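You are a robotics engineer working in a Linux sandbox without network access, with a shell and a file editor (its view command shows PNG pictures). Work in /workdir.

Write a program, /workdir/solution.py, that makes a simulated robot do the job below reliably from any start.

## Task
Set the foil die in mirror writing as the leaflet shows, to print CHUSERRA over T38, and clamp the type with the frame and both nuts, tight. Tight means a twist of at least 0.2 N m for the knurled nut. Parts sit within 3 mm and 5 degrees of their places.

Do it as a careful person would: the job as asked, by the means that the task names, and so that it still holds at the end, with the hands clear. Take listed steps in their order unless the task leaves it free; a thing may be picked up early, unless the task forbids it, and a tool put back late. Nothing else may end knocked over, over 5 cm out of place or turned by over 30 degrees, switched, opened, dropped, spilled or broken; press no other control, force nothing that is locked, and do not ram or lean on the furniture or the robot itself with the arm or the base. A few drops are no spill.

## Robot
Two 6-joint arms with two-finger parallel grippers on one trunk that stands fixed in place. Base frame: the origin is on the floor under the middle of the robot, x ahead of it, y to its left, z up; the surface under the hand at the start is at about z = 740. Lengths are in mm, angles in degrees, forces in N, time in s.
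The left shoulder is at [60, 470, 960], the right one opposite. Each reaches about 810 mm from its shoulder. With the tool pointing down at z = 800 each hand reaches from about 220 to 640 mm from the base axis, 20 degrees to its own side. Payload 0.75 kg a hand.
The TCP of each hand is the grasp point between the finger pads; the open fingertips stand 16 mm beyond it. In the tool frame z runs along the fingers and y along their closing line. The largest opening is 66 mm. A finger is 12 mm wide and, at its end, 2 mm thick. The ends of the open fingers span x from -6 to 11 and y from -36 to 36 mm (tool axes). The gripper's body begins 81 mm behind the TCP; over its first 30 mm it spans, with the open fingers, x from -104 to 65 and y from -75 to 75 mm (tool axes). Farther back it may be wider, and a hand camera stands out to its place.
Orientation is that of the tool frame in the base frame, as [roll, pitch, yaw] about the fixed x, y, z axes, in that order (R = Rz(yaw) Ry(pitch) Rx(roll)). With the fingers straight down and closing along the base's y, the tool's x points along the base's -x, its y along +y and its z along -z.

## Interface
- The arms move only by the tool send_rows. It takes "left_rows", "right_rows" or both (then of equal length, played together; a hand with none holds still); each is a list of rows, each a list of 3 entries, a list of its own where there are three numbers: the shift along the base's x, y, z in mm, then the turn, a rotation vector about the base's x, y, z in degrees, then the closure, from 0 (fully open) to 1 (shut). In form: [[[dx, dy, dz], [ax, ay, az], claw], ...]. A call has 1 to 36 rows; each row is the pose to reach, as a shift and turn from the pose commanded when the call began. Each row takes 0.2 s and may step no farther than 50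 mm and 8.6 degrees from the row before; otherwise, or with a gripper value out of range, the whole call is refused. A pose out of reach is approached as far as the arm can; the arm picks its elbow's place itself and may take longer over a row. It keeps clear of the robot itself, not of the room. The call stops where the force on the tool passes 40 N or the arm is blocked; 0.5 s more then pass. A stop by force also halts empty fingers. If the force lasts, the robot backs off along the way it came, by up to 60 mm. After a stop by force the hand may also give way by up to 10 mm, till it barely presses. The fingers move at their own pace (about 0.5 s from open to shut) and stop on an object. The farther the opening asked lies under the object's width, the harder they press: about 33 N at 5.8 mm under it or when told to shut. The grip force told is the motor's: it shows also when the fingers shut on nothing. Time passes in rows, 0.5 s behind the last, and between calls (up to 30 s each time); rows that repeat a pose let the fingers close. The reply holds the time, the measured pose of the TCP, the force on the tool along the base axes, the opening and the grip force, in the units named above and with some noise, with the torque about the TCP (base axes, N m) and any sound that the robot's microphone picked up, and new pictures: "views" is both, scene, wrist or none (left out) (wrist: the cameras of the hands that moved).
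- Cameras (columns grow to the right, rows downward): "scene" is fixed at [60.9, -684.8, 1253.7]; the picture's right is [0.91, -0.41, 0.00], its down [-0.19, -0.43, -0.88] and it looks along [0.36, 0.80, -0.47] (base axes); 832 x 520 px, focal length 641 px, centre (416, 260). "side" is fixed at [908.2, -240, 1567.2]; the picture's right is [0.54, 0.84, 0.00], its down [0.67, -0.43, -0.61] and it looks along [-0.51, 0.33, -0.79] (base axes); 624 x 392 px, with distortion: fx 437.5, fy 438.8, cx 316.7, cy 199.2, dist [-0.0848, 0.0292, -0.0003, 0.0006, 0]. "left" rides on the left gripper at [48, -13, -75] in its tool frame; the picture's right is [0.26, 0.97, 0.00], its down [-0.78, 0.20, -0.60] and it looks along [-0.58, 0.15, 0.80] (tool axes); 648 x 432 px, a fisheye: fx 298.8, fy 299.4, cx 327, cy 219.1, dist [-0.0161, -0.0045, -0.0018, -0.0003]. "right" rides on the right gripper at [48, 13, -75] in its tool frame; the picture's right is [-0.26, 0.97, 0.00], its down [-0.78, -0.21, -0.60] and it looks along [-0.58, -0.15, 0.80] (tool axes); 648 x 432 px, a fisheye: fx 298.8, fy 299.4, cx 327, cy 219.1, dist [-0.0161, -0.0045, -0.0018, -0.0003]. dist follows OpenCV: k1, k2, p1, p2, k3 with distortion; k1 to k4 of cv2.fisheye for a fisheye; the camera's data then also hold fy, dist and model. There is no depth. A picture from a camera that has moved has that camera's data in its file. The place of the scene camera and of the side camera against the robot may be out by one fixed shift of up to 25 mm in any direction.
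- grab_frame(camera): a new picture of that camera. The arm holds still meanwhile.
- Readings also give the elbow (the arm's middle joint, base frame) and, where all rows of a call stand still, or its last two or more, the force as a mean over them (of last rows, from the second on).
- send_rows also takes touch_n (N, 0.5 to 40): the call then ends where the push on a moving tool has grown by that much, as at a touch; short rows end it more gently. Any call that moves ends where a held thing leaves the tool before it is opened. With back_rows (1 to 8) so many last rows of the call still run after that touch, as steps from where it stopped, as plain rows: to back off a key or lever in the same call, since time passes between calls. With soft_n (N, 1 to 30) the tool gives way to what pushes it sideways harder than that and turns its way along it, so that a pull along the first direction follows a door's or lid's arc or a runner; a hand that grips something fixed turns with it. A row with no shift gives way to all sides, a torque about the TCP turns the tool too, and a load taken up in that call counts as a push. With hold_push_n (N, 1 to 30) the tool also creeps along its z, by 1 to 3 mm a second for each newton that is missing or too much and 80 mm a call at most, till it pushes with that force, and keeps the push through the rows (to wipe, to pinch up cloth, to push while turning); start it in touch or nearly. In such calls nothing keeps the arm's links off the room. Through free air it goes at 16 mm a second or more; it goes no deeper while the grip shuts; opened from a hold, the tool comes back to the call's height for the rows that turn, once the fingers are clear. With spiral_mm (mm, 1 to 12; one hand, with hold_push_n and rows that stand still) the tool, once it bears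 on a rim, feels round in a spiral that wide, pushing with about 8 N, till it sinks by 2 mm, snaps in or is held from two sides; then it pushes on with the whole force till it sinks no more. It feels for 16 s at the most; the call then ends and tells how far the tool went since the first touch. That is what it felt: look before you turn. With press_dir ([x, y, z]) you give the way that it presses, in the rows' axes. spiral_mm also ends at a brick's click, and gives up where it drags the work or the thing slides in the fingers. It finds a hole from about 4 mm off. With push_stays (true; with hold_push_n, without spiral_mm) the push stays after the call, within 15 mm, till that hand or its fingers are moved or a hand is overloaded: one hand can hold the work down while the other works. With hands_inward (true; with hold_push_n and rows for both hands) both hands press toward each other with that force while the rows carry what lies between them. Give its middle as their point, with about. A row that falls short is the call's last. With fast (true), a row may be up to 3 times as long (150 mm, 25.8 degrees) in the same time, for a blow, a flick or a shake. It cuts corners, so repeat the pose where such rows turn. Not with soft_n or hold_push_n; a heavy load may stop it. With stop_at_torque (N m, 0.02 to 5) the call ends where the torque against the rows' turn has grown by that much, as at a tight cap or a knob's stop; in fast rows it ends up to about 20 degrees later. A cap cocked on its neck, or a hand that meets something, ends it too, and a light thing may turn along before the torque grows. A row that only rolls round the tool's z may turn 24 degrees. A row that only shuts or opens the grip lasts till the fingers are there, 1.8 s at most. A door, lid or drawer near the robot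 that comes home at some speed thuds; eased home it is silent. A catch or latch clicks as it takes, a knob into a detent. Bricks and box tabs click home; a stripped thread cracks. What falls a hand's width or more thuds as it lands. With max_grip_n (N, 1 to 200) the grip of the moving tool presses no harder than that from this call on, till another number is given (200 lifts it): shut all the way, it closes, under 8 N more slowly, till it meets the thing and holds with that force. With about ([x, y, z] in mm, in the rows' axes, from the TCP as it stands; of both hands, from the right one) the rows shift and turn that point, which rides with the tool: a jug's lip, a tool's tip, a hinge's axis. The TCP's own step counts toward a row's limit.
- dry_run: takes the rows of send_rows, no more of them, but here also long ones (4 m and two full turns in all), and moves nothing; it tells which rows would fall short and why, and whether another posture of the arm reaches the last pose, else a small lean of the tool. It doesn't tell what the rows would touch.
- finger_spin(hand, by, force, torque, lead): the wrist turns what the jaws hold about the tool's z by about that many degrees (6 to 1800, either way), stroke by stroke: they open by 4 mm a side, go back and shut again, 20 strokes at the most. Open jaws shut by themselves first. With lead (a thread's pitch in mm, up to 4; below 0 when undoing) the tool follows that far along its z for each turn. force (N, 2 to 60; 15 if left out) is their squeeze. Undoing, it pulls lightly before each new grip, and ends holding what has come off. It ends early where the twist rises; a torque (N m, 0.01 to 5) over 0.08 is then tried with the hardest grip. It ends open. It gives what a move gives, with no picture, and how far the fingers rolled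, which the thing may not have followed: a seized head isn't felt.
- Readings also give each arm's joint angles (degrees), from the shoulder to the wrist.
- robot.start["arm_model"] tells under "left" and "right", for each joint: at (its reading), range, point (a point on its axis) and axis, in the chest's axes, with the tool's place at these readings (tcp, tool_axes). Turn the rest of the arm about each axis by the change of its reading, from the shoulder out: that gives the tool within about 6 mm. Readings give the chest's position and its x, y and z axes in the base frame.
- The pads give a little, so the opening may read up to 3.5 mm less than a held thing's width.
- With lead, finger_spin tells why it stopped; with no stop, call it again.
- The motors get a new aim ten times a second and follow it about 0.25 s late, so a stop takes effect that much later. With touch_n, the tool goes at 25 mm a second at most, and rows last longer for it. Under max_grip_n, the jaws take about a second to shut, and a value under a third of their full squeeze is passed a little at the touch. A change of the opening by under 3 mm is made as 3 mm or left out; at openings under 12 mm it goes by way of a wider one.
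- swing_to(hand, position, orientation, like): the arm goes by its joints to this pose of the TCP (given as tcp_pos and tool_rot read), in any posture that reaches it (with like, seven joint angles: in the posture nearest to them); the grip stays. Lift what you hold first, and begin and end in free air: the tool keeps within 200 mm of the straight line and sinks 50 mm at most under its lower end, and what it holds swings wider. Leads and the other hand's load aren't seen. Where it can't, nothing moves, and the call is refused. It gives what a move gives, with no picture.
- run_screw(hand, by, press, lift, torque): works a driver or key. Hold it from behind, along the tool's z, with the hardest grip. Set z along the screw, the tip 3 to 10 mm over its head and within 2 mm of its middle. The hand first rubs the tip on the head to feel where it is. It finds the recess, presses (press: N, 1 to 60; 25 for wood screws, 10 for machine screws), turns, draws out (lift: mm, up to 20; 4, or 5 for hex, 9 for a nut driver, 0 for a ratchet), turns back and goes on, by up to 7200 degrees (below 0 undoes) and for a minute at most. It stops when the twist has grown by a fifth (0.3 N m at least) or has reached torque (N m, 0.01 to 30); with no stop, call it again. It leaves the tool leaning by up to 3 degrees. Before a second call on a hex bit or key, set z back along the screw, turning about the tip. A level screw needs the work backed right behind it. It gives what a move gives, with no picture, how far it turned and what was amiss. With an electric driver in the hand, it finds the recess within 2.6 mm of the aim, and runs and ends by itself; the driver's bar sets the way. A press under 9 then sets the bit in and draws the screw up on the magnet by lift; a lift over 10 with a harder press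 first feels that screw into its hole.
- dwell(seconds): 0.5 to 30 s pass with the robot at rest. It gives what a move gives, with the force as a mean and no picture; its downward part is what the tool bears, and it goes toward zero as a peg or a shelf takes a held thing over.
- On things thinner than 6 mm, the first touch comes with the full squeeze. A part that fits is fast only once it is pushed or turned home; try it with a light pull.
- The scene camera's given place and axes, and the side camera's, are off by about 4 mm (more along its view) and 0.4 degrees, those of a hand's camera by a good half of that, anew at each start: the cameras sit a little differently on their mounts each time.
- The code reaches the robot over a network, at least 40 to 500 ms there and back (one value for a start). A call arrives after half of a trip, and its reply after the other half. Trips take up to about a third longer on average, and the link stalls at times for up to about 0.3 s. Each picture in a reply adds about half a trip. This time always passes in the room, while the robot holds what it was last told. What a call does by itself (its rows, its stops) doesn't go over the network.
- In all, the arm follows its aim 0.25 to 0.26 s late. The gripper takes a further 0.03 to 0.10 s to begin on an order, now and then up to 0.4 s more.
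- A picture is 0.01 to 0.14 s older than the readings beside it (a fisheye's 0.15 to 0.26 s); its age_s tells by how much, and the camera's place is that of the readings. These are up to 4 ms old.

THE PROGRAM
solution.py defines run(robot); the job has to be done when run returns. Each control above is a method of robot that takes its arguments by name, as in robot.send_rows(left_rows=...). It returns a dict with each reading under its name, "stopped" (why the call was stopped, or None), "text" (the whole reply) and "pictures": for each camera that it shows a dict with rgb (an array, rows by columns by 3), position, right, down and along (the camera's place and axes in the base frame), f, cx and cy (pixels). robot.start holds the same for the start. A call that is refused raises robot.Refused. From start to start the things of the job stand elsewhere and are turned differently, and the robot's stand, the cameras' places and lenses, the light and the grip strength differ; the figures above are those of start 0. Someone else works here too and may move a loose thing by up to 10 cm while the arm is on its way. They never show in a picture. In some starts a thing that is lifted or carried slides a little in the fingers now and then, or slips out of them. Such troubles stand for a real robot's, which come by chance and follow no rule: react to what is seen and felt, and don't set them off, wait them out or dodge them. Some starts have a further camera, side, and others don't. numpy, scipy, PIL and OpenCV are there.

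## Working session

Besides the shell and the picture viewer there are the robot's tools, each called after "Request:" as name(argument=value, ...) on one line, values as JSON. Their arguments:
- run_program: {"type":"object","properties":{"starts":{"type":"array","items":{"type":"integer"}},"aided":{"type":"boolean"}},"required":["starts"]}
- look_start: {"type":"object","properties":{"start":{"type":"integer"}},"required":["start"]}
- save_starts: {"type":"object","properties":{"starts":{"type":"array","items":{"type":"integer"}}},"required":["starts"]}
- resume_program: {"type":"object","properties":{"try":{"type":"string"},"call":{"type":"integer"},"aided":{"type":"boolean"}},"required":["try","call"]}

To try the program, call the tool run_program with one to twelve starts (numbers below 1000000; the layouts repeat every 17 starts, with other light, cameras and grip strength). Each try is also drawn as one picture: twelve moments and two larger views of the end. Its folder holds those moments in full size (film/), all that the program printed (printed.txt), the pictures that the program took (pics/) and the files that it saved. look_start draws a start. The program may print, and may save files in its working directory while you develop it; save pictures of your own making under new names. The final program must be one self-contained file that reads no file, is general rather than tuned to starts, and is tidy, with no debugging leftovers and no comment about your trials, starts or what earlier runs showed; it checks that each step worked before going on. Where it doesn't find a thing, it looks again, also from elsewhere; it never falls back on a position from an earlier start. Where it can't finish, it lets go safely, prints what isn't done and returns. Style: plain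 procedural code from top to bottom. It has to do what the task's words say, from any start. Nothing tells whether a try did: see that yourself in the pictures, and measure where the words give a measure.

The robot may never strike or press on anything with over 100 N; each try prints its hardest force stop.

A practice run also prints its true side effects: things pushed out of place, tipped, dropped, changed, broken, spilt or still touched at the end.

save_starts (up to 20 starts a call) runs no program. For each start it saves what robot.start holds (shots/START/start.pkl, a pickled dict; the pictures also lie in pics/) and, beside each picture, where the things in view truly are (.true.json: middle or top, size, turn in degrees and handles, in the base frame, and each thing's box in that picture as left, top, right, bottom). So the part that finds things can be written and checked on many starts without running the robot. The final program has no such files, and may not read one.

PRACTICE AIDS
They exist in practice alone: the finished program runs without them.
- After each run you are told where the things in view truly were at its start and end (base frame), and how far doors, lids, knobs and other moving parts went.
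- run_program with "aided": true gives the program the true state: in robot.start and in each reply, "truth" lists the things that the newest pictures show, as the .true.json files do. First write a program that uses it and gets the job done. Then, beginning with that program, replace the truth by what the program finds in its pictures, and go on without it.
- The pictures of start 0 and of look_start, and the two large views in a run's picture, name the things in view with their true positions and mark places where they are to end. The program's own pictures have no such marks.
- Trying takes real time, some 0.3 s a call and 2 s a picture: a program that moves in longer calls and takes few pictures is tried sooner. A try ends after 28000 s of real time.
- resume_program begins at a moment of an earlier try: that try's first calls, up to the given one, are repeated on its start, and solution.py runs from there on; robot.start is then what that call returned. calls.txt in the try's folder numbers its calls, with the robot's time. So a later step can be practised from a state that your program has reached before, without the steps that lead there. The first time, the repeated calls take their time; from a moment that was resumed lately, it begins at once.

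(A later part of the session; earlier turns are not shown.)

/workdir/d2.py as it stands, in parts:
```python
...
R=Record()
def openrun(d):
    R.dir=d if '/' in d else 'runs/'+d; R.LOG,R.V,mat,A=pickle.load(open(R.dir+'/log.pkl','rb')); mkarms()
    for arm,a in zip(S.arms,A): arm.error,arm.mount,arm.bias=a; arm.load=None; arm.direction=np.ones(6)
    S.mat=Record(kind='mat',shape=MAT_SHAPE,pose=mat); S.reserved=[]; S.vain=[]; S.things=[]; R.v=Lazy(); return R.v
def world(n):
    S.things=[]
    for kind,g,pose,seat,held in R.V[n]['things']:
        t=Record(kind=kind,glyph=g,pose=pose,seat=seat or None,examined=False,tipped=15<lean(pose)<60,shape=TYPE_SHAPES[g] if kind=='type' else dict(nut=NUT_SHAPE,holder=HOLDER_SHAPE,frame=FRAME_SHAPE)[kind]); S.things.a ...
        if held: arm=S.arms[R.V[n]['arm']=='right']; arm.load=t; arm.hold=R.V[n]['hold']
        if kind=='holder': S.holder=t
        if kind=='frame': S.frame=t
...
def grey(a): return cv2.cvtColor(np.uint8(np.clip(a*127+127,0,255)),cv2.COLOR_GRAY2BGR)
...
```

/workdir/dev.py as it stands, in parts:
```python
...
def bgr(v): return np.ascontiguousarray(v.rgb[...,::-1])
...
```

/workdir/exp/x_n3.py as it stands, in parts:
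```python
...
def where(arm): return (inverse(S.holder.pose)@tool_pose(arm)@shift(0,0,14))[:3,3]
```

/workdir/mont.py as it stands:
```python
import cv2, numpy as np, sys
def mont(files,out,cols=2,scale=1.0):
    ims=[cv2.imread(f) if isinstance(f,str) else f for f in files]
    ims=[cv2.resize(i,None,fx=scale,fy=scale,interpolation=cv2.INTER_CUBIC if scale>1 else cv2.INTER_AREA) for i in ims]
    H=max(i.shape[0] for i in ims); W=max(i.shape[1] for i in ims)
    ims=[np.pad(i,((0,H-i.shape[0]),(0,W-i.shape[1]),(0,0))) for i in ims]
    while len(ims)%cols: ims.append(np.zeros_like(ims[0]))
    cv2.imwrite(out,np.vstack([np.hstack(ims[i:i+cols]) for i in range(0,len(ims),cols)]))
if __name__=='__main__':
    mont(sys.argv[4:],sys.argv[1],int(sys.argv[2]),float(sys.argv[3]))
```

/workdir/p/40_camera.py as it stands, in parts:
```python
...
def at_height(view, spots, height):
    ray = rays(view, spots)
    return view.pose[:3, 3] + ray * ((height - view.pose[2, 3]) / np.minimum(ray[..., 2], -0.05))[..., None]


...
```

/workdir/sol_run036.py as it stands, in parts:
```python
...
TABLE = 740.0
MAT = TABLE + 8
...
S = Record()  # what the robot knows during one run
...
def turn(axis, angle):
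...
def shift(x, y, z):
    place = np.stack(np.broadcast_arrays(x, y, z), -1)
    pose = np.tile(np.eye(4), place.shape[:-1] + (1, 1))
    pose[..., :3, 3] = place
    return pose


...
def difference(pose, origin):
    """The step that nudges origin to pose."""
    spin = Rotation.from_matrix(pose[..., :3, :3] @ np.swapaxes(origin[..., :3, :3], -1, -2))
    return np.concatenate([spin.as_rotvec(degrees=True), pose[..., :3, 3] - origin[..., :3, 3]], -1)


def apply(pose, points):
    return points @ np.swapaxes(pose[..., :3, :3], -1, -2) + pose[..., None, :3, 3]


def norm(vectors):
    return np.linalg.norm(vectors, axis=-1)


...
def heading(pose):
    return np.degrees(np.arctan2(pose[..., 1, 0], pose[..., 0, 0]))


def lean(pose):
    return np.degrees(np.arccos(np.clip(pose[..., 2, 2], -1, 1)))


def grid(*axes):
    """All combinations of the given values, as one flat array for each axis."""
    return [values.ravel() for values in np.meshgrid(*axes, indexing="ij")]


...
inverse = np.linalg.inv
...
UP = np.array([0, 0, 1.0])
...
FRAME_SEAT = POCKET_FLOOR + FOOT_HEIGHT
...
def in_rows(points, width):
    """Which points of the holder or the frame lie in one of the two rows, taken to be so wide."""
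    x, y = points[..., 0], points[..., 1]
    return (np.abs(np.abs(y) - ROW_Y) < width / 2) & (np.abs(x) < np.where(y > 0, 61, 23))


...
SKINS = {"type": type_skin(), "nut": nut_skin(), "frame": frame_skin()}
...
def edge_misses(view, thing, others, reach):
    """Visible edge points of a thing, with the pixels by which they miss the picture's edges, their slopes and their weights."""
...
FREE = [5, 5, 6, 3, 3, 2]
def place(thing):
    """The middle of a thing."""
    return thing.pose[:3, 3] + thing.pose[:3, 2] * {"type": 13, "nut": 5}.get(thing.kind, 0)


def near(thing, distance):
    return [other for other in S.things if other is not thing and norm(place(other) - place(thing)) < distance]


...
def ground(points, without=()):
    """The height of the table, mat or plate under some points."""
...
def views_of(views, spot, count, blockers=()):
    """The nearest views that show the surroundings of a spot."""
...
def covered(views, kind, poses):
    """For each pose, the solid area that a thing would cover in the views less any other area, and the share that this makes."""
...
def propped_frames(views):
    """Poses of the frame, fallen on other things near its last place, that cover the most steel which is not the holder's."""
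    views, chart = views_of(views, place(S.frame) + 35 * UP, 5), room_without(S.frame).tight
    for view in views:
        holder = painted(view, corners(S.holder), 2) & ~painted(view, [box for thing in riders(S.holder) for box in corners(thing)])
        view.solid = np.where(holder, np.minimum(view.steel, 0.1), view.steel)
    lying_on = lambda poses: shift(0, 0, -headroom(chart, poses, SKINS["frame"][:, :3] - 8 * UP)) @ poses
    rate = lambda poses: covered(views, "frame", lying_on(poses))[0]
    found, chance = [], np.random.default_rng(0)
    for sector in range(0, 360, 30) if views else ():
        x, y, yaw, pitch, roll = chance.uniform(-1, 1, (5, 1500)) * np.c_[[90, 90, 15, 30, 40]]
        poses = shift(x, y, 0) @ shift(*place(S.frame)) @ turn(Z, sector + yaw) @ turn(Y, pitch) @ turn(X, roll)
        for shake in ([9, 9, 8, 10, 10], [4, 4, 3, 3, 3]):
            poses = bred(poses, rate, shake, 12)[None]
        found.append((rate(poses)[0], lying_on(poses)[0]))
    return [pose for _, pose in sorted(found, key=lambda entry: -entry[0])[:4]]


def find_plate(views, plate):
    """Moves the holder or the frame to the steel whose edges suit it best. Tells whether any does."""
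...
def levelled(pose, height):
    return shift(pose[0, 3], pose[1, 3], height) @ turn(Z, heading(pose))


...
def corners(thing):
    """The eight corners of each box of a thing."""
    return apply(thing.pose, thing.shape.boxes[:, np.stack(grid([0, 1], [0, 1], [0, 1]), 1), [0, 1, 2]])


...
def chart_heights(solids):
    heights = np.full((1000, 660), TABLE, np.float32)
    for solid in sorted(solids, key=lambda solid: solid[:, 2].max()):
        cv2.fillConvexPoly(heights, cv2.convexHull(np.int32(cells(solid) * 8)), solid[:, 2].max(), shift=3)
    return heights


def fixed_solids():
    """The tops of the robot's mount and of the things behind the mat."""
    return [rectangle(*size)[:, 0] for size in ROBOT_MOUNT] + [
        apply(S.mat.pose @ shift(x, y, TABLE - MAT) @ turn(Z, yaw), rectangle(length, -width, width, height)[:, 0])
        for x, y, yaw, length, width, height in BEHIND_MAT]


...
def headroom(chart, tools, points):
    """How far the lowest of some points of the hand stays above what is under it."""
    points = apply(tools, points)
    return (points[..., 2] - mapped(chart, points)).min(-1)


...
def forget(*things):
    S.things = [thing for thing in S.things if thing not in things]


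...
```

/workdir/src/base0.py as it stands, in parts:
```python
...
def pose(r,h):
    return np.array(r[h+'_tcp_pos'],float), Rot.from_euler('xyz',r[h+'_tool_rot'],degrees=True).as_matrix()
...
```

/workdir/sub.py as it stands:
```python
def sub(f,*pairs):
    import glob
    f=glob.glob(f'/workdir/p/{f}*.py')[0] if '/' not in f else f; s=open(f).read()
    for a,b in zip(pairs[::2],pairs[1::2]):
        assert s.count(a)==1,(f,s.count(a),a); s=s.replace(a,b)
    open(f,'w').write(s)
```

Request:
resume_program(try="036_start111", call=874, aided=true)

```text
start 111: the program ran to its end; ended at 3372 s after 42 calls; force stops 0; side effects: none; picture: runs/041_start111/film.png
truly, at the start (base frame, mm): type holder middle [487.0, 80.0, 768.0], turned -90.0 degrees; letter c type middle [462.0, -210.0, 762.0], turned 141.0 degrees; letter h type middle [417.0, 238.0, 762.0], turned -96.0 degrees; letter u type middle [381.0, -122.0, 762.0], turned 10.0 degrees; letter s type middle [572.0, 207.0, 762.0], turned -23.0 degrees; letter e type middle [416.0, 128.0, 762.0], turned 2.0 degrees; letter r type middle [515.0, -263.0, 747.0], turned -152.0 degrees; letter r type middle [581.0, 398.0, 762.0], turned 100.0 degrees; letter a type middle [583.0, -60.0, 762.0], turned -26.0 degrees; letter t type middle [420.0, 35.0, 762.0], turned 151.0 degrees; figure three type middle [421.0, 354.0, 762.0], turned 85.0 degrees; figure eight type middle [587.0, -261.0, 746.0], turned -33.0 degrees; clamp frame middle [601.0, 307.0, 752.0], turned -22.0 degrees; knurled nut middle [378.0, 122.0, 753.0], turned -160.0 degrees; knurled nut middle [472.0, -254.0, 745.0], turned 173.0 degrees; letter b type middle [407.0, 272.0, 762.0], turned -90.0 degrees
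truly, at the end (base frame, mm): type holder middle [447.0, 97.0, 768.0], turned -122.0 degrees; letter c type middle [435.0, 44.0, 775.0], turned -122.0 degrees; letter h type middle [443.0, 56.0, 775.0], turned -122.0 degrees; letter u type middle [508.0, -110.0, 768.0], turned 87.0 degrees; letter s type middle [504.0, -111.0, 754.0], turned 85.0 degrees; letter e type middle [465.0, 92.0, 775.0], turned -122.0 degrees; letter r type middle [481.0, 118.0, 775.0], turned -122.0 degrees; letter r type middle [473.0, 106.0, 775.0], turned -123.0 degrees; letter a type middle [489.0, 131.0, 775.0], turned -122.0 degrees; letter t type middle [424.0, 95.0, 775.0], turned -122.0 degrees; figure three type middle [492.0, 224.0, 762.0], turned -30.0 degrees; figure eight type middle [444.0, 223.0, 762.0], turned -60.0 degrees; clamp frame middle [503.0, 75.0, 764.0], turned -122.0 degrees; knurled nut middle [378.0, 122.0, 753.0], turned -160.0 degrees; knurled nut middle [472.0, -254.0, 745.0], turned 173.0 degrees; letter o type middle [472.0, 319.0, 762.0], turned -90.0 degrees
```

```bash
cd /workdir; tail -5 runs/040_start111/trace.txt | cut -c1-260; tail -4 runs/041_start111/trace.txt | cut -c1-260; cat dev.py; cat > tf.py <<'E'
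from d2 import *
from mont import mont
ims=[]
for run in ('040_start111','041_start111'):
    V=openrun(run); n=len(R.V); world(n-1)
    print([t for t in R.V[n-1]['truth'] if 'frame' in t['name']])
    for k in range(n-3,n): ims+= [bgr(V[k])[:330,110:540],grey(np.float32(V[k].steel))[:330,110:540]]
mont(ims,'/tmp/a.png',4,0.7)
E
python3 tf.py
```

```text
  38 1931  [v28 v29 v30]
  42 1949  [v31 v32 v33]
  42 1949  find_plate -> False <frame [487.  85. 775.] yaw -122.0 lean 0 |frame d[0. 0. 0.] yaw -122 tilt 54> (7s)
  42 1949  False
  42 1949  DONE
  41 3359  [v31 v32 v33]
  41 3359  find_plate -> False <frame [503.  75. 764.] yaw -122.0 lean 0 |frame d[0. 0. 0.] yaw -122 tilt 24> (7s)
  41 3359  False
  41 3359  DONE
import glob,pickle,sys,time,json,os
import mont
exec(compile(''.join(open(f).read() for f in sorted(glob.glob('p/*.py'))),'solution','exec'))
np.set_printoptions(precision=2,suppress=True,linewidth=170)
DATA={int(f.split('start')[1].split('/')[0]):f for f in sorted(glob.glob('runs/01[23]_start*/log.pkl'))}
def mkarms():
    S.arms=[Record(name=n,side=s,shoulder=np.array([60,470*s,960.]),error=np.zeros(9),trim=np.zeros(6),direction=np.zeros(6),closure=0.,aim=np.zeros(6)) for n,s in(('left',1),('right',-1))]
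def load(st):
    start,LOG=pickle.load(open(DATA[st],'rb')); mkarms(); S.reply=start; V=[]; T={}
    for arm in S.arms:
        arm.mount=inverse(tool_pose(arm))@given_pose(start['pictures'][arm.name]); arm.mat_colour=(0,0); V.append(new_view(arm,10)); V[-1].phase=0; V[-1].truth=start['truth']
    parks=0
    for k,kw,b,r in LOG:
        S.reply=r
        for arm in S.arms:
            if arm.name in r.get('pictures',{}): V.append(new_view(arm,10)); V[-1].phase=1 if parks<2 else 2 if parks<4 else 3; V[-1].truth=r['truth']
            if k=='send_rows' and arm.name+'_rows' in kw and 'views' not in kw and norm(np.array(r[arm.name+'_tcp_pos'])-[300,330*arm.side,960])<8: parks+=1
    return V
def truths(V):
    T={}
    for v in V:
        for t in v.truth: T[(t['name'],tuple(t['centre']))]=t
    return list(T.values())
def bgr(v): return np.ascontiguousarray(v.rgb[...,::-1])
NAMES={'three':'3','eight':'8','six':'6'}
def tthing(t):
    n=t['name']; c=t['centre']; P=shift(c[0],c[1],t['foot_top_z'][0])@turn(Z,t['yaw'])
    if n=='type board': return Record(kind='mat',shape=MAT_SHAPE,pose=shift(c[0],c[1],MAT)@turn(Z,t['yaw']+90),t=t,glyph=None)
    if n=='type holder': return Record(kind='holder',shape=HOLDER_SHAPE,pose=P,t=t,glyph=None)
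    if n=='clamp frame': return Record(kind='frame',shape=FRAME_SHAPE,pose=P,t=t,glyph=None)
    if n=='knurled nut': return Record(kind='nut',shape=NUT_SHAPE,pose=P,t=t,glyph=None)
    if n.endswith(' type'):
        g=n.split()[1]; g=NAMES.get(g,g.upper()); return Record(kind='type',glyph=g,shape=TYPE_SHAPES[g],pose=P,t=t)
def tthings(v): return [x for x in map(tthing,v.truth) if x]
def overlay(v,things,sc=2,col=(0,255,0),im=None,allpts=False):
    if im is None: im=cv2.resize(bgr(v),None,fx=sc,fy=sc,interpolation=cv2.INTER_CUBIC)
    for th in things:
        P,o,_,w=edge_misses(v,th,[x for x in things if x is not th],3)
        for p,ww in zip(project(v,P),w): cv2.circle(im,tuple(np.round(((p+.5)*sc-.5)*8).astype(int)),6,col if ww>.3 else (0,0,255),-1,cv2.LINE_AA,3)
    return im
def setup(st,fine=True):
    V=load(st); C=sorted([v for v in V if v.phase<3],key=lambda v:v.arm.name); S.things=[]
    for arm in S.arms: fit_mount(arm,[v for v in C if v.arm is arm])
    for v in V: v.pose=true_pose(v.arm,v.q)@v.arm.mount; v.clear=clear_of_fingers(v,4)
    S.mat=Record(shape=MAT_SHAPE,pose=find_mat_roughly(V[:4]),kind='mat'); calibrate_roughly(C)
    if fine: calibrate(C,[S.mat])
    for v in V: v.pose=true_pose(v.arm,v.q)@v.arm.mount
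    return V,C
def camerr(st,V):
    K,A=pickle.load(open(f'v/cam{st}.pkl','rb')); G=S.mat.pose@inverse([a[1] for a in A if a[0]['name']=='type board'][0])
    return G,np.array([difference(true_pose(v.arm,v.q)@shift(0,0,40),G@k[2]@inverse(v.arm.mount)@shift(0,0,40)) for v,k in zip(V,K) if k[3]>.6 and k[6]==3])
[{'name': 'clamp frame', 'centre': [487.0, 85.0, 775.0], 'size': [180.0, 60.0, 8.0], 'yaw': -122.0, 'tilt': 54, 'foot_top_z': [748.0, 801.0]}]
[{'name': 'clamp frame', 'centre': [503.0, 75.0, 764.0], 'size': [180.0, 60.0, 8.0], 'yaw': -122.0, 'tilt': 24, 'foot_top_z': [748.0, 780.0]}]
```

View /tmp/a.png

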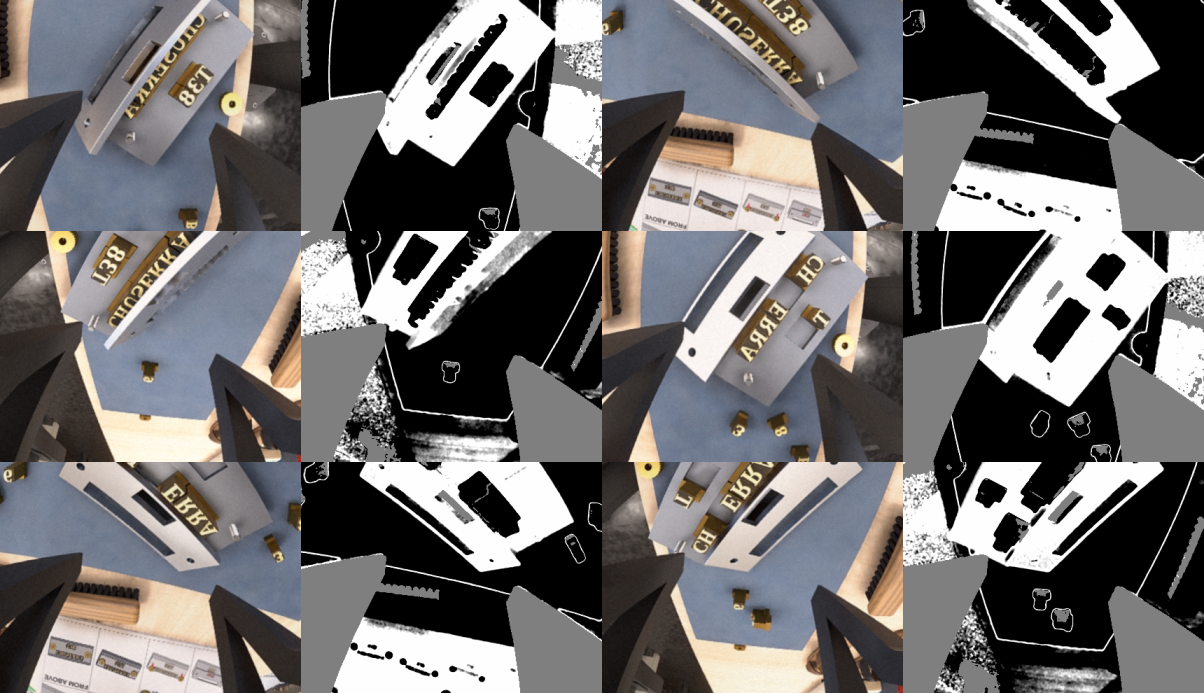

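```bash
cd /workdir && grep -h "find_plate -> .*frame" runs/026*/trace.txt | cut -c1-150 | head -20; cat > tf.py <<'E'
from d2 import *
def err(V,n):
    t=next(t for k in range(n,-1,-1) for t in R.V[k]['truth'] if 'frame' in t['name'])
    return f"d{S.frame.pose[:3,3]+4*S.frame.pose[:3,2]-t['centre']} lean {lean(S.frame.pose):.0f}/{t['tilt']} yaw {heading(S.frame.pose):.0f}/{t['yaw']}"
_refit=refit
def refit(*a,**k):
    global LAST
    LAST=_refit(*a,**k); return LAST
import dev; dev.refit=refit
for run in ('040_start111','041_start111'):
    V=openrun(run); n=len(R.V)
    for name,ks,off in (('close',range(n-3,n),(0,0)),('close2',range(n-6,n-3),(-20,25)),('survey',range(4,n-6),(10,-30)),('survey far',range(4,n-6),(-60,150))):
        world(n-1); forget(S.frame); S.frame.pose=shift(*off,0)@levelled(S.frame.pose,MAT); t0=time.time()
        vs=[V[k] for k in ks]; r=find_plate(vs,S.frame)
        print(run,name,r,err(V,n-1),'share %.2f'%_refit(S.frame,views_of(vs,place(S.frame),4),FREE) if r else '','%.0fs'%(time.time()-t0),flush=True)
E
python3 tf.py
```

```text
  21 1218        find_plate -> True <frame [328.6 -24.3 761.2] yaw 66.0 lean 21 |frame d[-0.4 -0.3 -0.8] yaw 66 tilt 21> (6s)
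  39 1277        find_plate -> True <frame [ 388.9 -118.5  793.2] yaw 52.1 lean 1 |frame d[-0.1  0.5  0.2] yaw 52 tilt 0> (5s)
  78 1412        find_plate -> True <frame [ 379.6 -124.2  792.3] yaw -60.0 lean 1 |frame d[-0.4  0.8 -0.7] yaw -60 tilt 0> (7s)
 114 1554        find_plate -> True <frame [ 339.6 -188.6  776.1] yaw 62.3 lean 16 |frame d[-0.4  0.4 -0.9] yaw 62 tilt 16> (9s)
 152 1694        find_plate -> True <frame [ 469.2 -123.1  751.4] yaw 95.5 lean 0 |frame d[-0.8  0.9 -0.6] yaw 95 tilt 0> (10s)
 175 1786        find_plate -> True <frame [ 425.5 -100.9  773.7] yaw 90.2 lean 54 |frame d[-0.5 -0.9 -0.3] yaw 90 tilt 53> (8s)
 193 1856        find_plate -> True <frame [434.5 -98.9 773.3] yaw 85.3 lean 50 |frame d[-0.5  1.1  0.3] yaw 85 tilt 49> (9s)
040_start111 close False d[  0.   0. -23.] lean 0/54 yaw -122/-122.0  7s
040_start111 close2 False d[-20.  25. -23.] lean 0/54 yaw -122/-122.0  6s
040_start111 survey False d[ 10. -30. -23.] lean 0/54 yaw -122/-122.0  10s
040_start111 survey far False d[-60. 150. -23.] lean 0/54 yaw -122/-122.0  8s
041_start111 close True d[0.33 0.43 0.69] lean 24/24 yaw -122/-122.0 share 0.88 7s
041_start111 close2 True d[0.64 0.06 0.68] lean 24/24 yaw -122/-122.0 share 0.71 6s
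041_start111 survey True d[0.1  0.54 0.8 ] lean 24/24 yaw -122/-122.0 share 0.70 10s
041_start111 survey far False d[-60. 150. -12.] lean 0/24 yaw -122/-122.0  9s
```

```bash
cd /workdir && python3 - <<'E'
from sub import sub
sub('45','''    patches = np.stack(grid(np.linspace(-86, 86, 21), [-28.4, -22, -14, -6, 0, 6, 14, 22, 28.4], 8, 0, 0, 55), 1)
    return patches[~in_rows(patches, 18)]
''','''    x, y, side = grid(np.linspace(-86, 86, 15), [-28.4, -22, -14, -6, 0, 6, 14, 22, 28.4], [-1, 1])
    faces = np.c_[x, y, 4 + 4 * side, np.outer(side, [0, 0, 77])]
    x, z, side = grid(np.linspace(-86, 86, 15), [2, 6], [-1, 1])
    return np.r_[faces[~in_rows(faces, 18)], np.c_[x, 30 * side, z, np.outer(side, [0, 48, 0])]]
''')
sub('55','''def propped_frames(views):
    """Poses of the frame, fallen on other things near its last place, that cover the most steel which is not the holder's."""
    views, chart = views_of(views, place(S.frame) + 35 * UP, 5), room_without(S.frame).tight
''','''def propped_frames(views, spot):
    """Poses of the frame, fallen on other things near a spot, that cover the most steel which is not the holder's."""
    views, chart = views_of(views, spot + 35 * UP, 5), chart_heights(solids_without(S.frame))
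''',
'''SKINS["frame"][:, :3] - 8 * UP)) @ poses''','''SKINS["frame"][:, :3])) @ poses''',
'''chance.uniform(-1, 1, (5, 1500)) * np.c_[[90, 90, 15, 30, 40]]
        poses = shift(x, y, 0) @ shift(*place(S.frame)) @''','''chance.uniform(-1, 1, (5, 1500)) * np.c_[[90, 90, 15, 25, 75]]
        poses = shift(x, y, 0) @ shift(*spot) @''',
'''    fallen = propped_frames(views) + [S.holder.pose @ shift(0, 0, FRAME_SEAT)] if plate is S.frame else []
''','''    fallen = [] if plate is S.holder else [S.holder.pose @ shift(0, 0, FRAME_SEAT), *propped_frames(views, place(plate)),
                                           *propped_frames(views, place(S.holder))]
''')
sub('62','''def room_without(*things):
    """Charts of the heights of all other things, widened by three margins, and of the distance from them on the mat."""
    solids = [solid for thing in [S.mat] + S.things if thing not in things for solid in corners(thing)]
    heights = chart_heights(solids + fixed_solids())
''','''def solids_without(*things):
    return [solid for thing in [S.mat] + S.things if thing not in things for solid in corners(thing)] + fixed_solids()


def room_without(*things):
    """Charts of the heights of all other things, widened by three margins, and of the distance from them on the mat."""
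    heights = chart_heights(solids_without(*things))
''')
E
python3 tf.py
```

```text
040_start111 close False d[  0.   0. -23.] lean 0/54 yaw -122/-122.0  13s
040_start111 close2 False d[-20.  25. -23.] lean 0/54 yaw -122/-122.0  14s
040_start111 survey False d[ 10. -30. -23.] lean 0/54 yaw -122/-122.0  21s
040_start111 survey far False d[-60. 150. -23.] lean 0/54 yaw -122/-122.0  19s
041_start111 close True d[0.33 0.42 0.68] lean 24/24 yaw -122/-122.0 share 0.88 15s
041_start111 close2 True d[0.66 0.08 0.65] lean 23/24 yaw -122/-122.0 share 0.71 12s
041_start111 survey True d[0.12 0.53 0.7 ] lean 24/24 yaw -122/-122.0 share 0.70 22s
041_start111 survey far False d[-60. 150. -12.] lean 0/24 yaw -122/-122.0  19s
```

```bash
cd /workdir && cat > tf2.py <<'E'
from d2 import *
for run,roll in (('040_start111',54),('041_start111',24)):
    V=openrun(run); n=len(R.V)
    for name,ks in (('close',range(n-3,n)),('survey',range(4,n-6))):
        world(n-1); forget(S.frame); c=S.frame.pose@shift(0,0,4)
        T=c@turn(X,-roll)@shift(0,0,-4)
        vs=[V[k] for k in ks]; P=propped_frames(vs,place(S.holder)); w=views_of(vs,place(S.holder)+35*UP,5)
        chart=chart_heights(solids_without(S.frame))
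        print(run,name,[v.n for v in w],'true',covered(w,'frame',T[None])[0],covered(w,'frame',(T@turn(Z,180))[None])[0],'headroom',headroom(chart,T,SKINS['frame'][:,:3]))
        for p in P: print('   ',covered(w,'frame',p[None])[0],p[:3,3]+4*p[:3,2]-c[:3,3],'yaw %.0f lean %.0f'%(heading(p),lean(p)))
        for e in (0,180):
            S.frame.pose=T@turn(Z,e); sh=views_of(vs,T[:3,3]+10*UP,4); print('   refit from truth',e,[v.n for v in sh],refit(S.frame,sh,FREE),difference(S.frame.pose,T@turn(Z,e)))
E
python3 tf2.py
```

```text
040_start111 close [32, 33, 31] true [1818.67] [1852.45] headroom -0.2052429754195373
    [3949.03] [-168.11    1.66  -18.08] yaw -89 lean 19
    [3947.77] [-167.71  -10.7   -18.08] yaw -89 lean 21
    [3882.] [-169.12   -9.22   -9.43] yaw 96 lean 48
    [3860.08] [-165.94  -10.02  -11.3 ] yaw 92 lean 47
   refit from truth 0 [33, 31, 32] 0.87426186 [ 0.32  0.29  0.42  1.84  1.24 -0.84]
   refit from truth 180 [33, 31, 32] 0.642944 [ 0.6   0.82  0.41  1.54  1.32 -0.69]
040_start111 survey [10, 6, 23, 22, 18] true [1702.64] [1754.56] headroom -0.2052429754195373
    [4101.56] [-168.03   28.12   14.39] yaw 95 lean 51
    [4084.57] [-164.57   28.83   15.45] yaw -86 lean 56
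    [4040.52] [-174.85   45.33   -5.08] yaw -103 lean 49
    [3948.21] [-162.62   31.63    8.12] yaw -101 lean 30
   refit from truth 0 [11, 10, 23, 22] 0.6296462 [0.18 0.66 0.3  0.85 1.49 0.85]
   refit from truth 180 [11, 10, 23, 22] 0.5340572 [0.49 1.21 0.25 0.7  1.67 1.24]
041_start111 close [32, 33, 31] true [4362.82] [3239.15] headroom 0.7944975060768229
    [4253.77] [-1.74 -3.69  0.62] yaw -122 lean 25
    [3748.9] [-186.72   -7.24    1.11] yaw 87 lean 49
    [3710.] [-191.71    4.54   -3.68] yaw -89 lean 31
    [3693.57] [-186.14   -6.9     0.46] yaw 88 lean 47
   refit from truth 0 [33, 31, 32] 0.8773813 [-0.    0.11  0.36  0.32  0.4   0.63]
   refit from truth 180 [33, 31, 32] 0.7043791 [0.01 0.07 0.34 0.31 0.35 0.64]
041_start111 survey [10, 6, 23, 22, 12] true [3701.27] [2766.83] headroom 0.7944975060768229
    [4073.73] [-190.31   32.7    21.13] yaw 98 lean 41
    [4069.03] [-217.37   27.     22.95] yaw 126 lean 41
    [4031.15] [-192.12   42.35    0.09] yaw -102 lean 24
    [3984.99] [-197.12   54.7     4.21] yaw -100 lean 46
   refit from truth 0 [11, 10, 23, 22] 0.715233 [-0.15  0.39  0.03  0.11  0.58  0.69]
   refit from truth 180 [11, 10, 23, 22] 0.5598874 [-0.27  0.64  0.01  0.2   0.7   0.75]
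```

```bash
cd /workdir && grep -n -A8 "^def at_height" p/40_camera.py && python3 - <<'E'
from sub import sub
sub('55','''        view.solid = np.where(holder, np.minimum(view.steel, 0.1), view.steel)
''','''        depth = apply(inverse(S.mat.pose), at_height(view, np.dstack(np.indices(holder.shape)[::-1]), TABLE))[..., 0]
        view.solid = np.minimum(view.steel, np.where(holder, 0.1, (-135 < depth) & (depth < 190)))
''',
'''that cover the most steel which is not the holder's."""''','''that cover the most steel on the table besides the holder's."""')'''[:-2])
E
python3 tf2.py | grep -v "refit from"; python3 tf.py
```

```text
38:def at_height(view, spots, height):
39-    ray = rays(view, spots)
40-    return view.pose[:3, 3] + ray * ((height - view.pose[2, 3]) / np.minimum(ray[..., 2], -0.05))[..., None]
41-
42-
43-def sample(image, spots):
44-    """The picture's values at any array of pixel positions; zero outside it."""
45-    flat = spots.reshape(-1, 2).astype(np.float32)
46-    padded = np.resize(flat, (len(flat) // 1024 + 1, 1024, 2))
040_start111 close [32, 33, 31] true [1818.69] [1852.48] headroom -0.2052429754195373
    [2012.25] [0.73 3.66 0.52] yaw 58 lean 56
    [1966.24] [1.41 4.15 0.41] yaw 58 lean 55
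    [1878.64] [-0.33  1.02  0.27] yaw -122 lean 55
    [944.24] [-21.24 -28.97   4.32] yaw -123 lean 61
040_start111 survey [10, 6, 23, 22, 18] true [1702.67] [1754.58] headroom -0.2052429754195373
    [2140.88] [-1.57  0.94  1.49] yaw 60 lean 56
    [2114.91] [-1.45  0.6   0.37] yaw 58 lean 56
    [2080.99] [-1.95 -0.6   0.85] yaw -121 lean 56
    [653.86] [-92.16 -42.81  49.22] yaw -1 lean 39
041_start111 close [32, 33, 31] true [4362.86] [3239.18] headroom 0.7944975060768229
    [4728.36] [ 2.08 -1.22  0.66] yaw -122 lean 27
    [4697.58] [ 2.15 -1.45  0.69] yaw -122 lean 27
    [4661.13] [ 1.8  -0.36  1.71] yaw -121 lean 28
    [3533.67] [2.98 0.53 1.92] yaw 59 lean 30
041_start111 survey [10, 6, 23, 22, 12] true [3701.3] [2766.86] headroom 0.7944975060768229
    [3884.2] [-0.71 -1.68 -0.57] yaw -121 lean 23
    [3866.88] [ 1.35 -0.88  2.46] yaw -122 lean 29
    [3815.86] [ 1.36 -0.49  2.22] yaw -122 lean 30
    [2992.46] [ 0.78 -1.84  1.63] yaw 58 lean 29
040_start111 close True d[ 1.91  1.28 -0.91] lean 54/54 yaw -122/-122.0 share 0.88 15s
040_start111 close2 True d[ 1.41  1.19 -0.21] lean 55/54 yaw -122/-122.0 share 0.76 13s
040_start111 survey True d[0.9  1.58 1.2 ] lean 55/54 yaw -122/-122.0 share 0.64 20s
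040_start111 survey far True d[0.9  1.57 1.14] lean 55/54 yaw -122/-122.0 share 0.64 18s
041_start111 close True d[0.33 0.43 0.68] lean 24/24 yaw -122/-122.0 share 0.88 13s
041_start111 close2 True d[0.65 0.05 0.69] lean 23/24 yaw -122/-122.0 share 0.71 13s
041_start111 survey True d[0.12 0.53 0.7 ] lean 24/24 yaw -122/-122.0 share 0.70 20s
041_start111 survey far True d[0.11 0.53 0.73] lean 24/24 yaw -122/-122.0 share 0.69 19s
```

```bash
cd /workdir && cat > tf3.py <<'E'
from d2 import *
import dev
_b=best_of; SH=[]
def spy(found,*a):
    found=list(found)
    if len(found[0])==3 and found[0][1] is False: SH[:]=sorted(((round(float(s),2),p[:3,3].round(),round(lean(p))) for s,ok,p in found if ok),key=lambda e:-e[0])
    return _b(found,*a)
dev.best_of=spy
for run in ('035_start63','035_start64','035_start66','035_start69','035_start71','035_start72'):
    V=openrun(run)
    n=max(i for i,d in enumerate(R.V) if sum(t[3] for t in d['things'] if t[0]=='type')==11 and all(norm(t[2][:2,3]-[u[2][:2,3] for u in d['things'] if u[0]=='holder'][0])>100 and not t[4] for t in d['things'] if t[0]=='frame'))
    world(n); true=S.frame.pose; forget(S.frame); S.frame.pose=levelled(S.holder.pose@shift(0,45,0),MAT)
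    r=find_plate([V[k] for k in range(n-4,n)],S.frame); print(run,n,r,'true',true[:3,3].round(),'holder',S.holder.pose[:3,3].round(),SH[:3],flush=True)
E
python3 tf3.py
```

```text
035_start63 114 True true [535. 306. 749.] holder [446.  20. 747.] [(0.81, array([536., 305., 748.]), 1), (0.66, array([536., 305., 748.]), 1), (0.53, array([446.,  20., 767.]), 10)]
035_start64 124 True true [452. 336. 748.] holder [388.  19. 747.] [(0.72, array([531., -40., 839.]), 65), (0.48, array([545., -44., 832.]), 63), (0.47, array([545., -44., 832.]), 63)]
035_start66 139 True true [510. 267. 747.] holder [386.  27. 749.] [(0.52, array([499., 135., 790.]), 30), (0.43, array([385.,  27., 764.]), 0), (0.39, array([429., 279., 749.]), 5)]
035_start69 124 True true [539. 168. 748.] holder [450. -22. 748.] [(0.68, array([539., 157., 748.]), 2), (0.58, array([539., 148., 748.]), 2), (0.15, array([527., 164., 748.]), 1)]
035_start71 134 True true [530. 304. 748.] holder [399.  83. 748.] [(0.83, array([532., 305., 748.]), 1), (0.65, array([531., 305., 748.]), 0), (0.46, array([399.,  82., 765.]), 3)]
035_start72 123 False true [494. 266. 748.] holder [396.  47. 748.] [(0.46, array([397.,  47., 766.]), 7), (0.35, array([397.,  46., 767.]), 9)]
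```

```bash
cd /workdir && cat > tf3.py <<'E'
from d2 import *
_r=refit; SH=[]; DEEP=[0]
_rf=refit_from
def refit_from(*a,**k):
    DEEP[0]+=1; r=_rf(*a,**k); DEEP[0]-=1; return r
def refit(plate,shown,*a,**k):
    s=_r(plate,shown,*a,**k)
    if not DEEP[0] and s>0.45:
        n=sum(len(edge_misses(v,plate,near(plate,150),2)[0]) for v in shown); pts=apply(plate.pose,plate.shape.points)
        for v in shown: v.solid=v.steel
        SH.append((round(float(s),2),n,len(shown),'cov %.2f'%covered(shown,'frame',plate.pose[None])[1][0],'gnd %.1f'%(pts[:,2]-ground(pts)).min(),plate.pose[:3,3].round().tolist(),round(lean(plate.pose))))
    return s
import dev; dev.refit=refit; dev.refit_from=refit_from
def show():
    seen=[]
    for e in sorted(SH,key=lambda e:-e[0]):
        if all(norm(np.subtract(e[5],q))>12 for q in seen): seen.append(e[5]); print('     ',*e)
    SH.clear()
for run in ('035_start63','035_start64','035_start66','035_start69','035_start72','035_start73'):
    V=openrun(run)
    n=max(i for i,d in enumerate(R.V) if sum(t[3] for t in d['things'] if t[0]=='type')==11 and all(norm(t[2][:2,3]-[u[2][:2,3] for u in d['things'] if u[0]=='holder'][0])>100 and not t[4] for t in d['things'] if t[0]=='frame'))
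    world(n); true=S.frame.pose; forget(S.frame); S.frame.pose=levelled(S.holder.pose@shift(0,45,0),MAT)
    r=find_plate([V[k] for k in range(n-4,n)],S.frame); print(run,n,r,'true',true[:3,3].round(),'holder',S.holder.pose[:3,3].round(),flush=True); show()
for run in ('040_start111','041_start111'):
    V=openrun(run); n=len(R.V)
    for ks in (range(n-3,n),range(4,n-6)):
        world(n-1); forget(S.frame); find_plate([V[k] for k in ks],S.frame); print(run); show()
E
python3 tf3.py
```

```text
035_start63 114 True true [535. 306. 749.] holder [446.  20. 747.]
      0.81 306 1 cov 0.55 gnd -0.3 [536.0, 305.0, 748.0] 1
      0.53 779 4 cov 0.37 gnd -6.7 [446.0, 20.0, 767.0] 10
035_start64 124 True true [452. 336. 748.] holder [388.  19. 747.]
      0.72 102 1 cov 0.31 gnd 39.0 [531.0, -40.0, 839.0] 65
      0.48 190 1 cov 0.25 gnd 31.1 [545.0, -44.0, 832.0] 63
035_start66 139 True true [510. 267. 747.] holder [386.  27. 749.]
      0.52 73 1 cov -0.34 gnd 16.9 [499.0, 135.0, 790.0] 30
035_start69 124 True true [539. 168. 748.] holder [450. -22. 748.]
      0.68 289 1 cov 0.56 gnd -1.7 [539.0, 157.0, 748.0] 2
035_start72 123 False true [494. 266. 748.] holder [396.  47. 748.]
      0.84 19 4 cov 0.39 gnd -22.8 [403.0, 54.0, 748.0] 2
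      0.46 784 4 cov 0.37 gnd -6.0 [397.0, 47.0, 766.0] 7
035_start73 119 False true [545. 268. 748.] holder [415.  84. 748.]
      0.82 50 4 cov 0.11 gnd -30.4 [420.0, 65.0, 747.0] 7
      0.49 554 4 cov 0.40 gnd -2.8 [411.0, 88.0, 770.0] 3
040_start111
      0.88 697 3 cov 0.62 gnd -0.8 [486.0, 88.0, 772.0] 54
040_start111
      0.64 1233 4 cov 0.72 gnd 0.9 [485.0, 88.0, 774.0] 55
      0.47 578 4 cov 0.55 gnd -2.1 [444.0, 101.0, 769.0] 6
041_start111
      0.88 1108 3 cov 0.76 gnd 0.7 [502.0, 76.0, 761.0] 24
041_start111
      0.72 1585 4 cov 0.85 gnd 0.3 [502.0, 76.0, 761.0] 24
```

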